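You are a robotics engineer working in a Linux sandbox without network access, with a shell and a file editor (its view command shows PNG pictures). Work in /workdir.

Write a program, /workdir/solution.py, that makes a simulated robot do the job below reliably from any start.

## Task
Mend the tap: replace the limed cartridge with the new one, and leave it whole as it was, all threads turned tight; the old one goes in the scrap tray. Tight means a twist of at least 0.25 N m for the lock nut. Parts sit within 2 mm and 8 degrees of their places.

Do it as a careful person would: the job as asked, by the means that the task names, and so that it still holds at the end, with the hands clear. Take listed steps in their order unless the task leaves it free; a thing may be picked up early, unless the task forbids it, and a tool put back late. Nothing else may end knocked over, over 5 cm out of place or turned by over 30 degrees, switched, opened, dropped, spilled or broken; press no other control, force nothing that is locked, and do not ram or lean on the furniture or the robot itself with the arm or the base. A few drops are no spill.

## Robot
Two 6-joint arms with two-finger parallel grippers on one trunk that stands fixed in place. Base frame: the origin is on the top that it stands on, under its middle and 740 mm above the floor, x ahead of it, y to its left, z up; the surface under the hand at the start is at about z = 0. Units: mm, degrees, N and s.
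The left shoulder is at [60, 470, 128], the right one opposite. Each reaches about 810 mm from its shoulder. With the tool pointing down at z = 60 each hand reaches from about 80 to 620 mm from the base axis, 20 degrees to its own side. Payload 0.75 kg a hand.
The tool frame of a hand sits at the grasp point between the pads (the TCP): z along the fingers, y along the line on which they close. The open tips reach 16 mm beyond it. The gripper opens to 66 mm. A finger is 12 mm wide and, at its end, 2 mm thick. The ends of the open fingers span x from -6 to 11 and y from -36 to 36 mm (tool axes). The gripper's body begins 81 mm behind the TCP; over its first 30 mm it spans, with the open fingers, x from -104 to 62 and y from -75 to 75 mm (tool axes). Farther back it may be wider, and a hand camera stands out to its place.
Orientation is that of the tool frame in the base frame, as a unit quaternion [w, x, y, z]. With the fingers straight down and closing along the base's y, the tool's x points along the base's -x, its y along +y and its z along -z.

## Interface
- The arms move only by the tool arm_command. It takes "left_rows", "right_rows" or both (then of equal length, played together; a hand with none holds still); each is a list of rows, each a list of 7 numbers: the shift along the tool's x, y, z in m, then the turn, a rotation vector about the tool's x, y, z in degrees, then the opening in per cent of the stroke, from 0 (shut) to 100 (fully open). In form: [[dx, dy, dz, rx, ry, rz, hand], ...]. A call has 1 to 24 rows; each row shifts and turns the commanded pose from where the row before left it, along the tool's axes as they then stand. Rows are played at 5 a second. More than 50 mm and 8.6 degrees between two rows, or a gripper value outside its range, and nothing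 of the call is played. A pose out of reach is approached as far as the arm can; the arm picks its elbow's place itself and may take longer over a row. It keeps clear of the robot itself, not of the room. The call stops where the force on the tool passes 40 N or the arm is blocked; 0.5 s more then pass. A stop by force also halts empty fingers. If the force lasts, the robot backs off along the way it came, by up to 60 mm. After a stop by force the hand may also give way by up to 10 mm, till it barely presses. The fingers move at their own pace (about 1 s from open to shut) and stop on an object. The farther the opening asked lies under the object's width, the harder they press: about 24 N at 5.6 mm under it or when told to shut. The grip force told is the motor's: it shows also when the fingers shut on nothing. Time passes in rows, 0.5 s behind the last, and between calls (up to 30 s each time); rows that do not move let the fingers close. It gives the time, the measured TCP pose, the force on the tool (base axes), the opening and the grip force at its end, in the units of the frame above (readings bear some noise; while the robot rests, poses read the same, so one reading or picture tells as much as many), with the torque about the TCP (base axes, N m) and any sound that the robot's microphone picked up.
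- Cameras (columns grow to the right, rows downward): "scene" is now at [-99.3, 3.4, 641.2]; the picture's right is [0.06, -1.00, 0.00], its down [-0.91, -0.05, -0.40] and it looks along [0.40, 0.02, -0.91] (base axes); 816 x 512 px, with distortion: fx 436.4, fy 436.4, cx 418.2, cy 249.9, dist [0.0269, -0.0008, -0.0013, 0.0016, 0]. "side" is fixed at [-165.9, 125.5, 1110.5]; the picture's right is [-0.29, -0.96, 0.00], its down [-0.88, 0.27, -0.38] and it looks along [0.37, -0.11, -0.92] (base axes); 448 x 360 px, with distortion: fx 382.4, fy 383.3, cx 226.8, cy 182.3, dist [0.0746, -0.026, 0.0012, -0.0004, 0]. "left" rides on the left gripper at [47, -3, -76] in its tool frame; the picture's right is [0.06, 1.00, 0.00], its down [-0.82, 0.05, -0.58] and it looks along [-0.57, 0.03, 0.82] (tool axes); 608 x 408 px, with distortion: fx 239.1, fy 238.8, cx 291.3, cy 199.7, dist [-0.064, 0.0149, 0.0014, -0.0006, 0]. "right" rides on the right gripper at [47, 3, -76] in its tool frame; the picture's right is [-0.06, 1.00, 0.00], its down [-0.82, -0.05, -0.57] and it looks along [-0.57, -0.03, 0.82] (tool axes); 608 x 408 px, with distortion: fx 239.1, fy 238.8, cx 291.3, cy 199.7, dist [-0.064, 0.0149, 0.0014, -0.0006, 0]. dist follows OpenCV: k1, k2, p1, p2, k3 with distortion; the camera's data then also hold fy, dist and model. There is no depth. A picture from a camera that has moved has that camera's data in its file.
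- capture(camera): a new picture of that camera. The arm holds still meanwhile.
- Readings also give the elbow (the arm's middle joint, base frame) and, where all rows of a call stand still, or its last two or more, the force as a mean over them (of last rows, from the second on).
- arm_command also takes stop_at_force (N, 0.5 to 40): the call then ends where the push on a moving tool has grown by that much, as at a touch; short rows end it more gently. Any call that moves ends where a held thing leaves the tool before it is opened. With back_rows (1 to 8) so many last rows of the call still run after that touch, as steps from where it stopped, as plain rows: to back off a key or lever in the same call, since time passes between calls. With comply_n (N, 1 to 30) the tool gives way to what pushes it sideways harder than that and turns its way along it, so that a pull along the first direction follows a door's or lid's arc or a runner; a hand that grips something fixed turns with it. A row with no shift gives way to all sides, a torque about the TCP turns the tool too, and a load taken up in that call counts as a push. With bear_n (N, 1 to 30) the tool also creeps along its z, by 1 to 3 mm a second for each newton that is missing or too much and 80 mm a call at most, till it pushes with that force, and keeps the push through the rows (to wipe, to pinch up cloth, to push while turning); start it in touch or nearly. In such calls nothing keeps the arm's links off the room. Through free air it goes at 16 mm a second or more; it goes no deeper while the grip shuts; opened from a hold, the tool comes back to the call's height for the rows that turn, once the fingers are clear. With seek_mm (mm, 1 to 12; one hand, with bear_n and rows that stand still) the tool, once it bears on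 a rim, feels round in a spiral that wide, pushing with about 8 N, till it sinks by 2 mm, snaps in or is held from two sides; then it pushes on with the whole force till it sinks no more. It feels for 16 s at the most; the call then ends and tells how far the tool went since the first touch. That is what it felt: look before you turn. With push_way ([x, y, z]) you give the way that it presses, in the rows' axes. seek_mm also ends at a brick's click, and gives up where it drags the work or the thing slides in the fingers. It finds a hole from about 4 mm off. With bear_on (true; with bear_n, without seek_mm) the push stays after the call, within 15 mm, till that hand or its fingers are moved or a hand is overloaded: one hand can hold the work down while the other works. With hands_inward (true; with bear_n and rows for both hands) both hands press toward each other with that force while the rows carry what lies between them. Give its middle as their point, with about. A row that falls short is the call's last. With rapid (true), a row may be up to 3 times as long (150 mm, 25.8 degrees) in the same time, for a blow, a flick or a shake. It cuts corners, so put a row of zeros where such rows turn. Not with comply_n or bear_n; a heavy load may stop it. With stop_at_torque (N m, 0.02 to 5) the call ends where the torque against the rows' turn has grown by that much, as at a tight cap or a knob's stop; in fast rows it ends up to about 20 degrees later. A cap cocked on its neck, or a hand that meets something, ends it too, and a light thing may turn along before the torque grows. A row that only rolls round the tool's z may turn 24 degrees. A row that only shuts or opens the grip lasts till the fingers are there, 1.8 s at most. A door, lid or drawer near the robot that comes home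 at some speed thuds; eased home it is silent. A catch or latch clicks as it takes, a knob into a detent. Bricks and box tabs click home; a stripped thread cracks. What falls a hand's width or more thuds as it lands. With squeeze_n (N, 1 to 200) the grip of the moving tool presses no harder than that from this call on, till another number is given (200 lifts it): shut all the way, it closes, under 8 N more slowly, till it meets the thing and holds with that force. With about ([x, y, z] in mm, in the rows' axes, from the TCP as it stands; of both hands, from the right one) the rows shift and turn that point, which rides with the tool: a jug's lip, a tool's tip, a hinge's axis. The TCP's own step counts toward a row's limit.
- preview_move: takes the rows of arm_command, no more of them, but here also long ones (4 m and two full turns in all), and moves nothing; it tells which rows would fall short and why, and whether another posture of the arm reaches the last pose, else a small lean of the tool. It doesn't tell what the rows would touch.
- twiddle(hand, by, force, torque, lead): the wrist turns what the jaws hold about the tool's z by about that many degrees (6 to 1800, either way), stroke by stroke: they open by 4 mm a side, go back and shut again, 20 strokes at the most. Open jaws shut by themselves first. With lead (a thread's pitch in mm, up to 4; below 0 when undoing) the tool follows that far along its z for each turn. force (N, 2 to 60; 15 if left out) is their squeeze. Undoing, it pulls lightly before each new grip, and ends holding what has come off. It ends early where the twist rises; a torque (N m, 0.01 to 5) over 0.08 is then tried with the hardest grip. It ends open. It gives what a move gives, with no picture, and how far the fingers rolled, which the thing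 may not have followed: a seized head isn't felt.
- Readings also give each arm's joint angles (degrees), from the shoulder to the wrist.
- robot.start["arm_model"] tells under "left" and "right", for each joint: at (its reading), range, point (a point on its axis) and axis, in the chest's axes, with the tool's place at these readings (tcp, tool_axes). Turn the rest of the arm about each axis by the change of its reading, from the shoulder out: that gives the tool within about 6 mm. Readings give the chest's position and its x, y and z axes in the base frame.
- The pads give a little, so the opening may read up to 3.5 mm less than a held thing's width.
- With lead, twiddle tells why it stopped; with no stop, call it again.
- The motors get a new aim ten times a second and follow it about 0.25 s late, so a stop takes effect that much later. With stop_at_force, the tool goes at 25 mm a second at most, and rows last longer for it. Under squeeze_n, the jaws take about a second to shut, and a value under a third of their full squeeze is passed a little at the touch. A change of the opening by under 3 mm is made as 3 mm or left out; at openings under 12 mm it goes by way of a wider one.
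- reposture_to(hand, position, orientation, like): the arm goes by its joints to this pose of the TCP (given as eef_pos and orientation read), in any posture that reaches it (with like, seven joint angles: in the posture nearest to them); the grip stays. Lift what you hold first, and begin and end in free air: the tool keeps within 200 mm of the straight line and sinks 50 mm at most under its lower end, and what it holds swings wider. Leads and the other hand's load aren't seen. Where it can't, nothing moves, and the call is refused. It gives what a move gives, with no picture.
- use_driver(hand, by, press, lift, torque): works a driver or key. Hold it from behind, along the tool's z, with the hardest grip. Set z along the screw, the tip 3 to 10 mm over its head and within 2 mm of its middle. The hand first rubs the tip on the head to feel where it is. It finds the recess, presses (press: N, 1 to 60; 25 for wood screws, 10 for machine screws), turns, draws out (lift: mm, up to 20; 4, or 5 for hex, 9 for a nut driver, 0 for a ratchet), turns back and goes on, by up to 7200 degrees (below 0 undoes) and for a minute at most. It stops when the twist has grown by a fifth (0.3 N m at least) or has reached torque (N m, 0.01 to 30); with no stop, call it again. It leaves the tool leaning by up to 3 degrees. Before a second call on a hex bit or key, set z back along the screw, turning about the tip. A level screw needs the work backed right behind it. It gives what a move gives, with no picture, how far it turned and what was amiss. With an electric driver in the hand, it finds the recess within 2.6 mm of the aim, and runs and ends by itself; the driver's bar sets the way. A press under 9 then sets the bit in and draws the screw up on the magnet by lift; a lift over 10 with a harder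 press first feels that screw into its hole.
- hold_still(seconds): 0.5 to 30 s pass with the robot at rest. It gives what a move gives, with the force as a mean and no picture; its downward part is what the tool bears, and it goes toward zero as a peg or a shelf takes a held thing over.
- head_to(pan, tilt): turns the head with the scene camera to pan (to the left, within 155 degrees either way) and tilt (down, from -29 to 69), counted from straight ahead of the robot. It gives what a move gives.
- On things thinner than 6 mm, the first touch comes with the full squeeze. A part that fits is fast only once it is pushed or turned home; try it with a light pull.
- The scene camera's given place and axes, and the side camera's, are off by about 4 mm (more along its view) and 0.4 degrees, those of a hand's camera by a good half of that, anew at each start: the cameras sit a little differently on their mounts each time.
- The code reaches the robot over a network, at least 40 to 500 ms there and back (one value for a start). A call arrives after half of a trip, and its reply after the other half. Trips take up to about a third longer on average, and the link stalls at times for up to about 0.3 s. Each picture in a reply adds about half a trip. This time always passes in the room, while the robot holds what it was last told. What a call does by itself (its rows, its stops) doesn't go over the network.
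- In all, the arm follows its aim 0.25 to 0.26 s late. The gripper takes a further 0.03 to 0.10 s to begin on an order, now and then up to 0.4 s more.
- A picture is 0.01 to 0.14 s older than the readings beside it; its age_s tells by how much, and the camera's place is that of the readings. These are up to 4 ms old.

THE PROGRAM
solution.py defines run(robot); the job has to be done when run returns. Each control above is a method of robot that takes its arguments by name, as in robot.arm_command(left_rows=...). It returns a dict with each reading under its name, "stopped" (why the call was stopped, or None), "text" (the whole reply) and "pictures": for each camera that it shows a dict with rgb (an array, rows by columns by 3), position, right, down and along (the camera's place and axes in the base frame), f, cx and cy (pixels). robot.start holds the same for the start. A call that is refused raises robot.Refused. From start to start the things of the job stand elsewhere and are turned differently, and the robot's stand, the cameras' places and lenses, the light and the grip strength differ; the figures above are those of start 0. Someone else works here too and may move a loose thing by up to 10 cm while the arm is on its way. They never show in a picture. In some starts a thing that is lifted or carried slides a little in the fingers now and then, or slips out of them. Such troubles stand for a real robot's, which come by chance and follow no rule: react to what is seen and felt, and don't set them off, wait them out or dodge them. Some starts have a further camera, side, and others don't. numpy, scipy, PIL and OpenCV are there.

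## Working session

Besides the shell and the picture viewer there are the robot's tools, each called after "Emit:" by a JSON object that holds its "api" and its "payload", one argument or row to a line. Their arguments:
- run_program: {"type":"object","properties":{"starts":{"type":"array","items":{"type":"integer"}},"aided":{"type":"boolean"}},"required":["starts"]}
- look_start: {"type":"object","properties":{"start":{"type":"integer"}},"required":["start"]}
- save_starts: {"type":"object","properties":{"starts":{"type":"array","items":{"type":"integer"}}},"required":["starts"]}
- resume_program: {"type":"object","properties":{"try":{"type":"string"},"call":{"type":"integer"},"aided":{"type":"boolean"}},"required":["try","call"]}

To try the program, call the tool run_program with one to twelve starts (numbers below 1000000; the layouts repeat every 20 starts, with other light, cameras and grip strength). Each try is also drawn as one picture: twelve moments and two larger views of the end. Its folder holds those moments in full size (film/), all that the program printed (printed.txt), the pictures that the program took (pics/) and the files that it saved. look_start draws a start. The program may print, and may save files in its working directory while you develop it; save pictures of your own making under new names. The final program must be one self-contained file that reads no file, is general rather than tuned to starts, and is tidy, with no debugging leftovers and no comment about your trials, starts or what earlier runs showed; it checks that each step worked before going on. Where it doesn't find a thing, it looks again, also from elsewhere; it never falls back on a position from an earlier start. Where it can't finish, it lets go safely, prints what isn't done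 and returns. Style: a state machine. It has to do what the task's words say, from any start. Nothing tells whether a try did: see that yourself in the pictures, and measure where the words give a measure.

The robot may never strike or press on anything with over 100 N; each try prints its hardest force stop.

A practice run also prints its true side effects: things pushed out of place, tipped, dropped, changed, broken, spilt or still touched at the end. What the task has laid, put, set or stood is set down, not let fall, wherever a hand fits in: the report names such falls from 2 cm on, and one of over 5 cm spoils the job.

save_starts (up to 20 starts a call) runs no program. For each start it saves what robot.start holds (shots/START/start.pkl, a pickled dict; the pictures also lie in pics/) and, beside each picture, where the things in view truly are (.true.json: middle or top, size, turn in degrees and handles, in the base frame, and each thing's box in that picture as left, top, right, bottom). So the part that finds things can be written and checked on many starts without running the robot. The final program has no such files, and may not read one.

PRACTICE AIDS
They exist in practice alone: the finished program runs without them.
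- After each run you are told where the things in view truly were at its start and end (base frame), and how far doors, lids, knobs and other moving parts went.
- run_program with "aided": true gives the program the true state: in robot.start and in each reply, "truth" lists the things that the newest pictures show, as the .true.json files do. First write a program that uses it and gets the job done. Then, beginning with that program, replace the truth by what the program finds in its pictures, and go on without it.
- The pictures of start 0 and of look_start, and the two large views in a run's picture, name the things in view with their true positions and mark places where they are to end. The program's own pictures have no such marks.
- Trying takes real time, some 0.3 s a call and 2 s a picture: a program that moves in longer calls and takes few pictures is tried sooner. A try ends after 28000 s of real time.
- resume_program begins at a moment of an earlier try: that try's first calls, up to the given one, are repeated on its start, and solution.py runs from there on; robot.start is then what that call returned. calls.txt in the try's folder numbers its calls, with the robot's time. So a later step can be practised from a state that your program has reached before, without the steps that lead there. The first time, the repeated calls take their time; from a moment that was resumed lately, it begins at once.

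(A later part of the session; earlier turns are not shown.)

```bash
cd /workdir && cat src/f_job.py | sed -n 331,640p
```

```text
            if stroke == 0:
                hand.roll(-40, 4)
            hand.roll(-2 * WRIST_SWING + 40 * (stroke == 0), 16)
        hand.grip(nut.width + 18)
        nut.pose, self.threaded = self.axis @ frame(THREAD_START * UP), False
        return self.pull

    def hover(self, place, yaw):
        """Bring the hand's camera over or beside a place. Returns the picture, or None if there is no way to."""
        hand = self.hand
        ways = itertools.product((-26, 0, 40, 90), TURNS)
        for back, turn in sorted(ways, key=lambda way: 2 * way[0] + abs(way[1])):
            q = hand.joints_leaning(pointing_down([*place[:2], TRAVEL], yaw + turn) @ frame([back, 0, 0]))
            if q is None or abs(q[5]) > ROLL_LIMIT:
                continue
            goal = hand.arm.pose(q + hand.offsets)
            _, down, ahead = apply(inv(goal @ hand.mount), place)
            if abs(down) < 0.66 * ahead and self.table.room_for_hand(goal, STROKE) > 12:
                hand.travel(goal)
                return hand.look()
        return None

    def glimpse(self, view, part):
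        """The likeliest place of a part anywhere in the picture, or None."""
        def possible(spots):
            return self.table.gap(spots + 8 * UP, part) > 3

        below = at_height(self.hand.pose, 0)[:3, 3]
        if part is self.new:
            return find_blue_cartridge(view, below, 170, possible)
        if part.dots:
            pose = sight(view, view.pose, part, frame(below), 150, 1.0)
            return pose[:3, 3] if pose is not None and possible(pose[:3, 3]) else None
        shifts = box_of_shifts((110, 140, 0), 1.6)
        scores = outline_scores(view, view.pose, part, frame(below), shifts) * possible(below + shifts)
        for k in np.argsort(-scores)[:30]:
            if scores[k] > 0.2 and looks_like(view, view.pose, part, frame(below + shifts[k])):
                return below + shifts[k]
        return None

    def locate(self, part):
        """Find a part on the table: where it was last seen, else round about, and from several sides."""
        hand, yaw = self.hand, yaw_of(part.pose) + 180
        places = [(part.pose[:3, 3] * [1, 1, 0] + [x, y, 0], yaw) for x, y in SEARCH_ROUND]
        hints = []
        while places:
            place, yaw = places.pop(0)
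            view = self.hover(place, yaw)
            if view is None:
                continue
            reach = 14 + 2 * hand.doubt + 20 * bool(part.cap)
            pose = sight(view, view.pose, part, turned(place, yaw_of(self.table.tap)), reach, hand.doubt)
            if pose is not None and (part.dots or looks_like(view, view.pose, part, pose)):
                part.pose = pose
                return
            hint = self.glimpse(view, part)
            if hint is not None:
                looks = sum(norm(hint - other) < 25 for other in hints)
                hints.append(hint)
                if looks < 3:
                    places.insert(0, (hint, yaw_of(hand.pose) + (75 if looks else 0)))
        raise Trouble(f"the {part.name} is not to be found")

    def best_grasp(self, part, opening):
        """The usual grasp on a part, or one that is turned or leans as far as it takes to have room and reach."""
        options = []
        for turn, lean in itertools.product(range(-170, 181, 10), (0, 12, -12, 24, -24)):
            grasp = part.grasp(turn, lean)
            room = self.table.room_for_hand(part.pose @ grasp, opening, part)
            regrasp = lean != 0 or (bool(part.dots) and abs(turn) > 20)
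            options.append((abs(turn) / 10 + 0.8 * abs(lean) + 10 * regrasp + 6 * max(0, 9 - room), grasp))
        for _, grasp in sorted(options, key=lambda option: option[0]):
            if self.hand.reaches(part.pose @ grasp):
                return grasp
        raise Trouble(f"the {part.name} is out of reach")

    def look_again(self, part, reach):
        """From close above, see that a part is still where it was, and better its pose."""
        view = self.hand.look()
        pose = sight(view, view.pose, part, part.pose, reach, 2 + self.hand.doubt)
        if pose is None or abs(wrap(yaw_of(pose) - yaw_of(part.pose))) > 25:
            raise Trouble(f"the {part.name} is no longer where it was")
        part.pose = pose

    def fetch(self):
        """Find a part on the table and pick it up."""
        hand, part = self.hand, self.part
        hand.grip(STROKE)
        self.locate(part)
        opening = min(STROKE, part.width + 18)
        grasp = self.best_grasp(part, opening)

        def over(lift):
            return part.pose @ frame(lift * UP) @ grasp

        def come_down(lift):
            if not hand.feel(over(lift), step=min(lift, 15)):
                raise Trouble(f"something is in the way to the {part.name}")

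        high = max(part.height + TIPS + 22 - part.grip, 45)
        hand.travel(over(high))
        come_down(high)
        self.look_again(part, 8 + hand.doubt)
        hand.grip(opening)
        come_down(part.height + TIPS + 4 - part.grip)
        self.look_again(part, 3 + hand.doubt / 2)
        come_down(7)
        goal = over(0)[:3, 3]
        hand.lower(goal - 12 * UP * (part.height < TIPS))
        if hand.position[2] > goal[2] + 2 + hand.doubt:
            raise Trouble(f"the fingers ran into the {part.name}")
        self.close_on(part, part.pose)
        hand.load, part.place = part, "hand"
        self.step_clear(part)
        hand.rise()
        return self.choose

    def step_clear(self, part):
        """Draw a part that was just taken from beside or under its neighbour."""
        def room(shift):
            return self.table.gap(apply(part.pose, circle(part.radius, 20.0, 24)) + shift).min()

        if room(0) < 6:
            shift = max((9 * unit(angle) for angle in range(0, 360, 20)), key=room)
            self.hand.move(shifted(self.hand.pose, shift + 3 * UP), step=3)

    # ------------------------------------------------------------ putting parts away

    def measure_held(self, part):
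        """See how the part sits in the fingers. Returns whether it was made out."""
        hand = self.hand
        view = hand.look()
        lean = math.degrees(math.atan2(-part.held[0, 2], -part.held[2, 2]))
        guess = frame(part.held[:3, 3], rot([0, lean, 0]) @ np.diag([1.0, -1, -1]))
        if part.dots:
            pose = (sight_cartridge if part is self.new else sight_dots)(view, hand.mount, part, guess, 10, 6)
        else:
            pose = sight_round(view, hand.mount, part, guess, 5, 4, tilts=(0, -6, 6, -12, 12))
        if pose is None or abs(apply(pose, part.grip * UP)[1]) > 4 or (part.dots and turn_between(pose, part.held) > 35):
            return False
        part.held = pose
        return True

    def set_down(self, spot, place="table"):
        """Stand the held part on a spot, and let go."""
        hand = self.hand
        part = hand.load
        goal = spot @ inv(part.held)
        if not hand.reaches(goal):
            goal = spot @ inv(frame(part.held[:3, 3], np.diag([1.0, -1, -1])))
        hand.travel(goal)
        if hand.feel(shifted(goal, (7 + hand.doubt) * UP), step=12):
            hand.lower(spot[:3, 3] - (12 + 1.5 * hand.doubt) * UP, part.held[:3, 3])
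        if self.foot() > spot[2, 3] + min(part.height, SLIDE) + 1.5 * hand.doubt:
            self.table.litter.append(spot[:3, 3])
            raise Trouble(f"something lies where the {part.name} was to stand")
        part.pose, part.place, hand.load = at_height(levelled(hand.pose @ part.held), spot[2, 3]), place, None
        if not part.dots:
            part.pose = turned(part.pose[:3, 3], yaw_of(spot))
        hand.grip(part.width + 18)
        hand.rise()

    def park(self):
        """Stand the held part on a free spot of the table, turned as it is in the tap."""
        hand, part = self.hand, self.part
        self.measure_held(part)
        self.set_down(self.table.free_spot(part, [(hand, inv(part.held)), (hand, part.grasp())]))
        return self.choose

    def landing(self):
        """Where in the tray the hand can stand the cartridge that it holds, or None."""
        hand, part, tray = self.hand, self.old, self.table.tray
        nearer = unit(heading(hand.arm.shoulder - tray[:3, 3]))
        for shift, turn in itertools.product((0, 18), TURNS):
            spot = turned(tray[:3, 3] + shift * nearer + TRAY_FLOOR * UP, yaw_of(self.table.tap) + turn)
            goal = spot @ inv(part.held)
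            if hand.reaches(shifted(goal, -15 * nearer)) and self.table.room_for_hand(goal, STROKE, "tray") > 20:
                return spot
        return None

    def scrap(self):
        """Stand the limed cartridge in the tray, or leave it where the other hand can take it."""
        hand, part, table = self.hand, self.old, self.table
        self.measure_held(part)
        for _ in range(4):
            spot = self.landing()
            if spot is None:
                other = self.helper if hand is self.worker else self.worker
                self.set_down(table.free_spot(part, [(hand, inv(part.held)), (other, part.grasp())], TURNS))
                self.change_hands(other)
                return self.choose
            hand.travel(spot @ inv(part.held))
            tray = find_tray(hand.look(), spot[:3, 3], 130)
            if tray is None:
                self.look_for_tray()
                continue
            moved = norm((tray[:3, 3] - table.tray[:3, 3])[:2])
            if moved < 12 + 1.5 * hand.doubt:
                self.set_down(spot, "tray")
                return self.check_tray
            table.tray = tray
        raise Trouble("the tray is not to be found")

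    def check_tray(self):
        """See that the tray is still round the place where the limed cartridge was stood."""
        place = self.old.pose[:3, 3]
        tray = find_tray(self.hand.look(), place, 130)
        if tray is not None and box_distance(apply(inv(tray), place), TRAY_HALF) > -20:
            self.table.tray, self.old.place = tray, "table"
            raise Trouble("the limed cartridge is not in the tray")
        self.change_hands(self.worker)
        return self.choose

    def look_for_tray(self):
        self.stand_aside(self.hand)
        tray = find_tray(View(self.robot.capture(camera="scene")["pictures"]["scene"]), [250, 0], 400)
        if tray is not None:
            self.table.tray = tray

    def change_hands(self, hand):
        if hand is not self.hand:
            self.stand_aside(self.hand)
            self.hand = hand

    # ------------------------------------------------------------ putting parts on

    def foot(self):
        """How high the held part's foot is."""
        return (self.hand.pose @ self.part.held)[2, 3]

    def fit(self):
        """Lower the held part on to the tap, feeling for the way where it catches."""
        hand, part = self.hand, self.part
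        hand.travel(self.seated(part) @ part.grasp())
        if not self.measure_held(part) or tilt_of(part.held) > 9 or abs(wrap(heading(part.held[:3, 0]))) > 28:
            self.park()
            raise Trouble(f"the {part.name} has to be taken anew")
        rest = THREAD_START if part is self.nut else part.seat
        point, axis = part.held[:3, 3], self.axis[:3, 3]
        hand.travel(self.seated(part) @ inv(part.held))
        for over in (25, 9):
            if self.foot() > part.catch + over + 2:
                hand.feel(self.axis @ frame((part.catch + over) * UP) @ inv(part.held), step=5)
        hand.lower(axis + (part.catch + 2) * UP, point)
        for attempt in range(7):
            twist = 12 if part is self.nut else min(1.5 * attempt, 3 if part is self.lever else 8)
            hand.grope(axis, point, 2 + 0.5 * attempt, twist)
            if self.foot() < part.catch - 2.5:
                hand.lower(axis + (rest - 2) * UP, point)
            if self.foot() < rest + (4.5 if part is self.nut else 2.5):
                break
        else:
            hand.rise()
            if self.failures:
                self.park()
            raise Trouble(f"the {part.name} does not go on")
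        if part.dots:
            hand.bear(10 if part is self.lever else 5, 6)
        hand.load, part.pose, part.place = None, self.axis @ frame(max(rest, self.foot()) * UP), "loose on the tap"
        hand.grip(part.width + 16)
        if part is self.nut:
            self.wound = 0.0
            return self.tighten
        return self.inspect

    def inspect(self):
        """The dots show whether the cartridge or the lever is down in its place and turned as it should be."""
        part = self.part
        if part is self.new and not self.find_axis(part):
            raise Trouble("the new cartridge is not in its place")
        if part is self.lever:
            pose = self.sight_on_tap(part, part.seat)
            if pose is None or pose[2, 3] > part.seat + 3 or abs(wrap(yaw_of(pose) - yaw_of(self.axis))) > 7:
                raise Trouble("the lever is not in its place")
        part.place, part.pose = "tap", None
        return self.choose

    def twist(self, by):
        """Roll the wrist a little, and read the twist that then stands."""
        self.hand.send([[0, 0, 0, 0, 0, by]] + [[0] * 6] * 3)
        return self.hand.moment[2]

    def tighten(self):
        """Screw the lock nut down in strokes of the wrist, till the twist shows that it is tight."""
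        hand, nut = self.hand, self.nut
        start = WRIST_SWING * np.sign(hand.arm.axes[5, 2])
        self.threaded, idle = True, []
        for stroke in range(8):
            self.regrip_nut(start, max(THREAD_START - self.wound / 270, nut.seat))
            stopped = hand.roll(2 * WRIST_SWING - 36, 12, bear_n=2, stop_at_torque=0.25)
            self.wound += abs(hand.q[5] - start)
            if not stopped:
                idle.append(self.twist(3))
                continue
            friction, twists = np.clip(np.median(idle or [0.1]), 0.0, 0.25), [0.0]
            while len(twists) < 13 and twists[-1] < TIGHT:
                twists.append(self.twist(3) - friction)
            if twists[-1] < TIGHT and np.median(twists[-5:]) < TIGHT_AT_LEAST:
                continue
            self.twist(-2)
            hand.grip(nut.width + 18)
            if self.wound < THREAD_LENGTH:
                break
            nut.place, nut.pose = "tap", None
            return self.choose
        raise Trouble("the lock nut does not screw home")


def run(robot):
    Job(robot).run()
```

```bash
cd /workdir && cat src/c_hand.py src/e_table.py
```

```text
# ---------------------------------------------------------------- one arm

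STROKE = 66.0
TIPS = 16.0          # how far the fingers reach beyond the TCP
PADS = np.array([1.5, 0.0, 10.0])   # the middle between the pads, in the tool frame
TRAVEL = 182.0       # TCP height at which the hand and its load clear the tap
ROLL_LIMIT = 160.0
FRICTION_PLAY = np.array([0.32, 0.50, 0.40, 0.06, 0.06, 0.28])   # command lead that a joint needs to move
JOINT_GIVE = np.array([0.72, 0.72, 0.72, 1.4, 1.4, 4.0])         # degrees of lead for each N m that friction shows
PUSH_SHARE = np.array([0.26, 0.26, 0.26, 1.0, 1.0, 1.0])         # a push on the tool takes this share of that lead
CAMERA_MOUNT = {"left": nudge([47.0, -2.7, -75.65, -28.1, -26.48, 83.59]),
                "right": nudge([47.0, 2.75, -75.1, -26.93, -28.55, 90.2])}
MOUNT_PLAY = np.array([1.2, 1.2, 2.5, 0.25, 0.25, 0.25])


class Trouble(Exception):
    """A step that did not work."""


class Slip(Trouble):
    """A part got away from the fingers."""


def hand_points(opening):
    """Points round the two tapering fingers, the camera and the gripper's body (tool frame)."""
    fingers = [[x, side * y, TIPS - up] for side in (-1, 1) for up in range(0, 98, 12)
               for x in (-5 - 0.13 * up, 10 + 0.32 * up) for y in (opening / 2, opening / 2 + 3 + 0.42 * up)]
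    body = [[x, y, -81.0] for x in np.linspace(-104, 72, 8) for y in np.linspace(-75, 75, 7)]
    camera = [[x, y, -62.0] for x in (40, 72) for y in (-22, 22)]
    return np.vstack([fingers, body, camera])


class Hand:
    """An arm that is told true poses: it makes up for joint offsets and friction."""

    def __init__(self, robot, side):
        self.robot, self.side = robot, side
        self.arm = Kinematics(robot.start["arm_model"][side], np.array(robot.start["chest position"]))
        self.offsets = np.zeros(6)
        self.mount = CAMERA_MOUNT[side]
        self.fingers = None   # a picture of the open fingers, and their edges in it
        self.doubt = 12.0     # how far the height of what its camera sees may be off
        self.load = None      # the part that it holds,
        self.clasp = 0.0      # and the opening that it took it with
        self.read(robot.start)
        self.lead = np.zeros(6)
        self.opening = min(STROKE, self.width + 0.5)

    def read(self, reply):
        def value(name):
            return np.array(reply[f"{self.side}_{name}"], float)

        self.reply = reply
        w, x, y, z = value("orientation")
        told = frame(value("eef_pos"), Rotation.from_quat([x, y, z, w]).as_matrix())
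        angles = value("joint angles")[self.arm.used]
        jacobian, left = self.arm.linear(angles, told)
        weight = np.array([8.0, 8, 8, 20, 20, 20])
        self.q = angles + np.linalg.lstsq(np.vstack([jacobian * weight[:, None], 25 * np.eye(6)]),
                                          np.r_[left * weight, np.zeros(6)], rcond=None)[0]
        self.force, self.moment = value("force"), value("moment")
        self.width = float(value("gripper_width"))

    @property
    def pose(self):
        return self.arm.pose(self.q + self.offsets)

    @property
    def position(self):
        return self.pose[:3, 3]

    @property
    def cruise(self):
        """The height at which the hand and its load clear the tap."""
        return TRAVEL if self.load is None else max(TRAVEL, 114 + self.load.held[2, 3])

    def correct_height(self, by):
        """Take the hand to be that much higher than was thought."""
        self.offsets = self.arm.solve(shifted(self.pose, by * UP), self.q + self.offsets) - self.q

    def felt_lead(self):
        """How far each joint's command lies ahead of the joint, from the motors' torque."""
        _, points, axes = self.arm.chain(self.q)
        torque = (axes * (np.cross((points[4] - points) / 1000, self.force) + self.moment)).sum(1)
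        lead = JOINT_GIVE * np.abs(torque)
        return -np.sign(torque) * np.maximum(np.minimum(lead, FRICTION_PLAY), PUSH_SHARE * lead)

    def reckon(self, lead):
        """Trust a reckoned lead, within the friction's play, unless the torque shows a push."""
        felt = self.felt_lead()
        pushed = np.abs(felt) > FRICTION_PLAY + 0.6 * PUSH_SHARE
        self.lead = np.where(pushed, felt, np.clip(lead, -FRICTION_PLAY, FRICTION_PLAY))

    def look(self):
        """A picture from the hand's camera, taken when the arm has come to rest."""
        command = self.q + self.lead
        self.read(self.robot.hold_still(seconds=1.0))
        self.lead = command - self.q
        view = View(self.robot.capture(camera=self.side)["pictures"][self.side], self.pose @ self.mount)
        view.q = self.q
        view.hide_fingers(self.mount, self.width)
        return view

    def mount_errors(self, change, scale=0.5):
        """How badly a change of the camera's mount fits the fingers' edges and the mount's play."""
        view, edges = self.fingers
        errors = edge_errors(view, CAMERA_MOUNT[self.side] @ nudge(change), edges)
        return np.r_[tempered(errors, scale), 0.4 * change / MOUNT_PLAY]

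    def find_mount(self):
        """Find out how the camera sits on the hand, from where it sees the open fingers."""
        self.grip(STROKE)
        view, change = self.look(), np.zeros(6)
        for reach in (14, 6, 2.5):
            self.fingers = view, finger_edges(view, CAMERA_MOUNT[self.side] @ nudge(change), STROKE, reach)
            change = least_squares(self.mount_errors, change, args=(reach / 4,)).x
        self.mount = CAMERA_MOUNT[self.side] @ nudge(change)

    def joints_for(self, goal):
        """Joint readings for a true pose, with the wrist's roll in its range; None if out of reach."""
        q = self.q + self.offsets
        swing = wrap(heading(goal[:3, 3] - self.arm.shoulder) - heading(self.position - self.arm.shoulder))
        turn = wrap(yaw_of(goal) - yaw_of(self.pose))
        q[0] += swing * np.sign(self.arm.axes[0, 2])
        q[5] = wrap(q[5] + (turn - swing) * np.sign(self.arm.axes[5, 2]))
        q = self.arm.solve(goal, q)
        return None if q is None or q[2] < 14 else q - self.offsets

    def reaches(self, goal):
        """Whether the hand gets to the goal, and can come down to it, without leaning and with roll to spare."""
        joints = [self.joints_for(shifted(goal, z * UP)) for z in (0, 45)]
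        return all(q is not None and abs(q[5]) < ROLL_LIMIT for q in joints)

    def joints_leaning(self, goal):
        """Joint readings for the goal, with the tool leaning outwards by as little as it takes to get there."""
        axis = np.cross(unit(heading(goal[:3, 3] - self.arm.shoulder)), UP)
        for lean in range(0, 31, 2):
            q = self.joints_for(frame(goal[:3, 3], rot(lean * axis) @ goal[:3, :3]))
            if q is not None:
                return q
        return None

    def path(self, goals, step):
        """Joint readings along straight lines through the goals."""
        q, pose, path = self.q, self.pose, []
        for goal in goals:
            end = self.joints_leaning(goal)
            if end is None:
                raise Trouble("a place is out of reach")
            shift = goal[:3, 3] - pose[:3, 3]
            count = max(1, math.ceil(norm(shift) / step), math.ceil(np.abs(end - q).max() / 6.0))
            for i in range(1, count + 1):
                between = q + (end - q) * i / count
                axes = self.arm.pose(between + self.offsets)[:3, :3]
                straight = self.arm.solve(frame(pose[:3, 3] + shift * i / count, axes), between + self.offsets)
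                path.append(between if straight is None else straight - self.offsets)
            q, pose = end, goal
        return path

    def send(self, rows, opening=None, **options):
        """Play rows, and then move the fingers if an opening is given. Returns why it stopped, if it did."""
        rows = [[*map(float, row), float(100 * self.opening / STROKE)] for row in rows]
        if opening is not None:
            self.opening = float(min(STROKE, opening))
            rows += [[0.0] * 6 + [100 * self.opening / STROKE]] * 2
        self.read(self.robot.arm_command(**{f"{self.side}_rows": rows}, **options))
        self.lead = np.zeros(6) if "bear_n" in options else self.felt_lead()
        stopped = self.reply["stopped"]
        if self.load is not None and (self.width < 0.85 * self.clasp or "left the tool" in str(stopped)):
            raise Slip(f"the {self.load.name} slipped")
        return stopped or next((name for name in self.reply if "out of reach" in name), None)

    def play(self, commands, **options):
        """Play joint commands as rows."""
        aim, rows, reached = self.q + self.lead, [], []
        for command in commands:
            for parts in itertools.count(1):
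                stations = [aim + (command - aim) * i / parts for i in range(parts + 1)]
                steps = [inv(self.arm.pose(a)) @ self.arm.pose(b) for a, b in zip(stations, stations[1:])]
                if all(norm(s[:3, 3]) < 49 and norm(rotvec(s[:3, :3])) < 8.5 for s in steps):
                    break
            rows += [[*(s[:3, 3] / 1000), *rotvec(s[:3, :3])] for s in steps]
            reached += stations[1:]
            aim = command
        for first in range(0, len(rows), 24):
            stopped = self.send(rows[first:first + 24], **options)
            if stopped:
                return stopped
        self.lead = aim - self.q
        return None

    def move(self, *goals, step=30.0, **options):
        """Go through the goals, each joint's command leading it by its friction. Returns why it stopped."""
        start, mark, way = self.q, self.q.copy(), np.zeros(6)
        lead, commands = np.clip(self.lead, -FRICTION_PLAY, FRICTION_PLAY), []
        for q in self.path(goals, step):
            moves = np.abs(q - mark) > 0.04
            way[moves], mark[moves] = np.sign(q - mark)[moves], q[moves]
            commands.append(q + np.where(way == 0, lead, way * FRICTION_PLAY))
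        stopped = self.play(commands, **options)
        if not stopped:
            followed = (self.q - start) * way > 0.03
            self.reckon(self.lead + 0.6 * followed * (way * FRICTION_PLAY - self.lead))
        return stopped

    def feel(self, goal, force=12.0, step=8.0):
        """Go slowly to the goal, more firmly after a stop, which friction may cause. Returns whether it got there."""
        for more in (0, 3, 7, 12):
            before = self.position
            stopped = self.move(goal, step=step, stop_at_force=force + more)
            if not stopped or (more > 3 and norm(self.position - before) < 2):
                break
        return abs(self.position[2] - goal[2, 3]) < (4 if stopped else 9)

    def aimed(self, q, point, aim):
        """The command for the joints q, with the wrist, which has little friction, steering a point over the aim."""
        pose, points, axes = self.arm.chain(q + self.offsets)
        tip = apply(pose, point)
        sway = np.radians(np.cross(axes[3:5], tip - points[3:5]))[:, :2].T
        command = q + self.lead
        command[3:5] = q[3:5] + np.linalg.solve(sway, (aim - tip)[:2])
        return command

    def lower(self, aim, point=(0, 0, 0)):
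        """Let a point of the tool sink to the aim in small steps. Returns whether it got there without resting."""
        behind, free = 0.0, np.clip(abs(self.force[2]), 2.0, 8.0)
        for step in range(30):
            tip = apply(self.pose, point)
            drop = np.clip(tip[2] - aim[2], 0, 2.5)
            if drop < 0.7 and (step > 1 or norm((tip - aim)[:2]) < 0.6):
                return True
            q = self.arm.solve(shifted(self.pose, -drop * UP), self.q + self.offsets)
            if q is None or self.play([self.aimed(q - self.offsets, point, aim)] * 2):
                break
            sunk = tip[2] - apply(self.pose, point)[2]
            behind = max(0.0, behind + drop - sunk)
            if behind > 13 or (behind > 2.5 and sunk < 0.6 and self.force[2] > free + 5):
                break
        return False

    def grope(self, aim, point, radius, twist):
        """Rub a point of the tool lightly round the aim in a spiral, and roll the wrist there and back."""
        commands = []
        for i in range(1, 24):
            q = self.q + [0, 0, 0, 0, 0, twist * math.sin(2 * math.pi * i / 23)]
            commands.append(self.aimed(q, point, aim + radius * min(i / 16, (23 - i) / 7) * unit(52 * i)))
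        self.play(commands, bear_n=1.8)
        self.lead = np.zeros(6)

    def rise(self, z=None):
        """Go straight up to that height, or else to the one for travelling."""
        goal = at_height(self.pose, z or self.cruise)
        if goal[2, 3] - self.position[2] > 8 and self.move(shifted(self.pose, 6 * UP), goal, step=10):
            raise Trouble("the hand is held down")

    def travel(self, goal):
        """Rise, and go across to the goal, or to above it if it is too low to travel to."""
        self.rise()
        goal = at_height(goal, max(goal[2, 3], self.cruise))
        if self.move(goal, goal):
            raise Trouble("the hand was stopped on its way")

    def bear(self, force, depth, **options):
        """Creep down, by about that depth at the most, till the tool presses with that force."""
        self.send([[0.0] * 6] * min(24, 2 + math.ceil(depth / 3)), bear_n=force, **options)

    def roll(self, by, rate, **options):
        """Turn the wrist, clockwise as seen from above. Returns why it stopped, if it did."""
        count = math.ceil(abs(by) / rate)
        for first in range(0, count, 24):
            stopped = self.send([[0, 0, 0, 0, 0, by / count]] * min(24, count - first), **options)
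            if stopped:
                return stopped
        return None

    def grip(self, opening):
        """Move the fingers. Before they take or let go, the command's lead is taken back, lest the arm creep on."""
        command = self.q if 0 in (opening, self.opening) else self.q + self.lead
        self.play([command], opening=opening)
        self.reckon(command - self.q)


# ---------------------------------------------------------------- the table

TRAY_HALF = (79.0, 69.0)
TRAY_RIM = 30.0
TRAY_FLOOR = 4.0
LEAFLET_HALF = 210.0


def box_distance(points, half):
    """Distance in plan from a box round the origin; negative inside."""
    excess = np.abs(points[..., :2]) - half
    return norm(np.maximum(excess, 0), axis=-1) + np.minimum(excess.max(-1), 0)


def best_box(evidence, grid, half, weigh, yaws):
    """The pose of the box whose template fits the evidence best, and its score."""
    pitch = grid[0, 1, 0] - grid[0, 0, 0]
    patch = flat_grid(np.zeros(3), pitch * math.ceil((norm(half) + 20) / pitch), pitch)
    best = -np.inf, None
    for yaw in yaws:
        template = weigh(box_distance(patch @ rot([0, 0, yaw]), half)).astype(np.float32)
        score = cv2.filter2D(evidence.astype(np.float32), -1, template / template[template > 0].sum(),
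                             borderType=cv2.BORDER_CONSTANT)
        if score.max() > best[0]:
            best = score.max(), frame(grid.reshape(-1, 3)[score.argmax()] * [1, 1, 0], rot([0, 0, yaw]))
    return best[1], best[0]


def find_tap(view):
    """The tap's pose, from its blue plate; its spout is on the robot's side."""
    grid = flat_grid(np.array([280.0, 0.0, PLATE_TOP]), 450, 3)
    pixels = view.project(grid)
    blue = (sample(view.blueness, pixels) > 0.15) & view.shows(pixels)
    tap, score = best_box(blue, grid, PLATE_HALF, lambda d: (np.abs(d + 9) < 8) - 0.7 * (np.abs(d - 8) < 6),
                          range(-40, 41, 5))
    tracked = track_plate(view, inv(tap) @ view.pose, 2) if score > 0.4 else None
    if tracked is None:
        return None
    change = least_squares(
        lambda x: edge_errors(view, inv(tap @ nudge([x[0], x[1], 0, 0, 0, x[2]])) @ view.pose, tracked[0]),
        np.zeros(3), loss="soft_l1").x
    return tap @ nudge([change[0], change[1], 0, 0, 0, change[2]])


def find_leaflet(view, tap):
    """The pose of the leaflet's foot, a straight step from table to white paper behind the tap."""
    light = np.log(blurred(view.grey, 0.8) + 10)
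    back, along = np.meshgrid(np.arange(50, 330, 2.0), np.arange(-400, 401, 5.0), indexing="ij")
    best = 0.05, None
    for yaw in np.arange(-40, 40.5, 1.0):
        turned = tap @ frame(axes=rot([0, 0, yaw]))
        pixels = view.project(apply(turned, np.stack([back, along, 0 * back], -1)))
        level = sample(light, pixels)
        front = np.maximum(np.roll(level, 4, 0), np.roll(level, 12, 0))
        step = np.clip(np.roll(level, -4, 0) - front, -0.1, 0.15) * view.shows(pixels)
        step = np.minimum(step, np.clip(np.roll(level, -3, 0) - np.roll(level, 1, 0), -0.1, 0.15))
        score = cv2.blur(step, (int(2 * LEAFLET_HALF / 5), 3), borderType=cv2.BORDER_CONSTANT)[12:-4]
        if score.max() > best[0]:
            k = score.argmax()
            best = score.max(), turned @ frame([back[12:-4].flat[k], along[12:-4].flat[k], 0])
    return best[1]


def find_tray(view, centre, reach):
    """The red tray's pose, from as much of it as the picture shows."""
    grid = flat_grid(np.array([*centre[:2], TRAY_RIM - 4]), reach + 110, 3)
    pixels = view.project(grid)
    red = np.where(sample(view.redness, pixels) > 0.15, 1.0, -1.0) * view.shows(pixels)
    tray, score = best_box(red, grid, TRAY_HALF, lambda d: np.clip(-d / 3, -1, 1) * (d < 18), range(-90, 90, 6))
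    return tray if score > 0.15 else None


def find_blue_cartridge(view, centre, reach, possible):
    """The place of the new cartridge, by its vivid blue, among the possible places."""
    grid = flat_grid(np.array([*centre[:2], 10.0]), reach, 2)
    pixels = view.project(grid)
    vivid = np.clip(sample(view.vividness, pixels) - 0.1, 0, 0.25) * sample(view.blue, pixels)
    score = blurred(vivid * view.shows(pixels), 5) * possible(grid * [1, 1, 0])
    find_blue_cartridge.score = score.max() / np.median(view.grey)
    if score.max() < 0.04 * np.median(view.grey):
        return None
    return grid.reshape(-1, 3)[score.argmax()] * [1, 1, 0]


class Table:
    """What stands on the table, and where there is room."""

    def __init__(self, tap, leaflet, tray, parts, shoulders):
        self.tap, self.leaflet, self.tray, self.parts = tap, leaflet, tray, parts
        self.shoulders = shoulders
        self.litter = []

    def blocks(self, without):
        """The things as boxes: pose, half sides, rounding, height, and how far they lean back for each mm of it."""
        top = max([91.0] + [part.seat + part.height for part in self.parts if part.place == "tap"])
        yield self.tap, PLATE_HALF, 0, 11, 0
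        yield self.tap, (0, 0), 28, top, 0
        yield self.tap @ frame([-57, 0, 0]), (52, 0), 11, 72, 0
        yield self.leaflet @ frame([100, 0, 0]), (100, LEAFLET_HALF + 8), 0, 270, 0.5
        yield frame(), (0, 0), 52, 75, 0
        yield frame(), (0, 0), 34, 700, 0
        for shoulder in self.shoulders:
            yield frame(shoulder * [1, 1, 0]), (0, 0), 140, 130, 0
        for place in self.litter:
            yield frame(place), (0, 0), 25, 40, 0
        if without != "tray":
            yield self.tray, np.subtract(TRAY_HALF, 10), 10, TRAY_RIM, 0
        for part in self.parts:
            if part is not without and part.place == "table":
                yield levelled(part.pose), (0, 0), part.radius + 18 * bool(part.cap), part.height, 0
                if part.handle:
                    yield part.pose @ frame([part.handle / 2, 0, 0]), (abs(part.handle) / 2, 9), 0, part.height, 0

    def gap(self, points, without=None):
        """How far each point is from the nearest thing."""
        gaps = []
        for pose, half, rounding, height, lean in self.blocks(without):
            local = apply(inv(at_height(pose, 0)), points)
            local[..., 0] -= lean * local[..., 2]
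            gaps.append(np.maximum(box_distance(local, half) - rounding, local[..., 2] - height))
        return np.min(gaps, axis=0)

    def room_for_hand(self, pose, opening, without=None):
        return self.gap(apply(pose, hand_points(opening)), without).min()

    def free_spot(self, part, grips, turns=(0,)):
        """Where to stand a part so that each (hand, tool pose on the part) gets at it; turns are from the tap's."""
        spots = flat_grid(self.tap[:3, 3] * [0.5, 1, 0] + [120, 0, 0], 360, 12).reshape(-1, 3)
        cost = norm(spots - self.tap[:3, 3], axis=1)
        for hand, _ in grips:
            reach = norm((spots - hand.arm.shoulder)[:, :2], axis=1)
            cost += 1.5 * np.maximum(0, reach - 430) + 3 * np.maximum(0, 270 - reach) + 1e4 * (reach > 590)
        before_leaflet = -apply(inv(self.leaflet), spots)[:, 0]
        cost += 2 * np.maximum(0, 220 - norm(spots, axis=1)) + np.maximum(0, 110 - before_leaflet)
        keep = (cost < 1e4) & (spots[:, 0] > 60) & (self.gap(spots, part) > part.radius)
        spots, cost = spots[keep], cost[keep]
        ways = [turned((0, 0, 0), yaw_of(self.tap) + turn) for turn in turns]
        points = hand_points(part.width + 18)
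        rooms = np.array([[self.gap(apply(way @ grip, points) + spots[:, None], part).min(1) for way in ways]
                          for _, grip in grips])
        around = self.gap(apply(ways[0], part.footprint()) + spots[:, None], part).min(1)
        room = np.minimum(around - 6, rooms.max(1).min(0))
        cost += 5 * np.maximum(0, 32 - room) + 3 * np.maximum(0, 55 - around) + np.maximum(0, 150 - spots[:, 0])
        for k in np.argsort(cost):
            poses = [shifted(ways[way], spots[k]) for way in np.minimum(rooms[:, :, k], 32).argmax(1)]
            if room[k] > 8 and all(hand.reaches(pose @ grip) for pose, (hand, grip) in zip(poses, grips)):
                return poses[0]
        raise Trouble(f"there is no room for the {part.name}")
```

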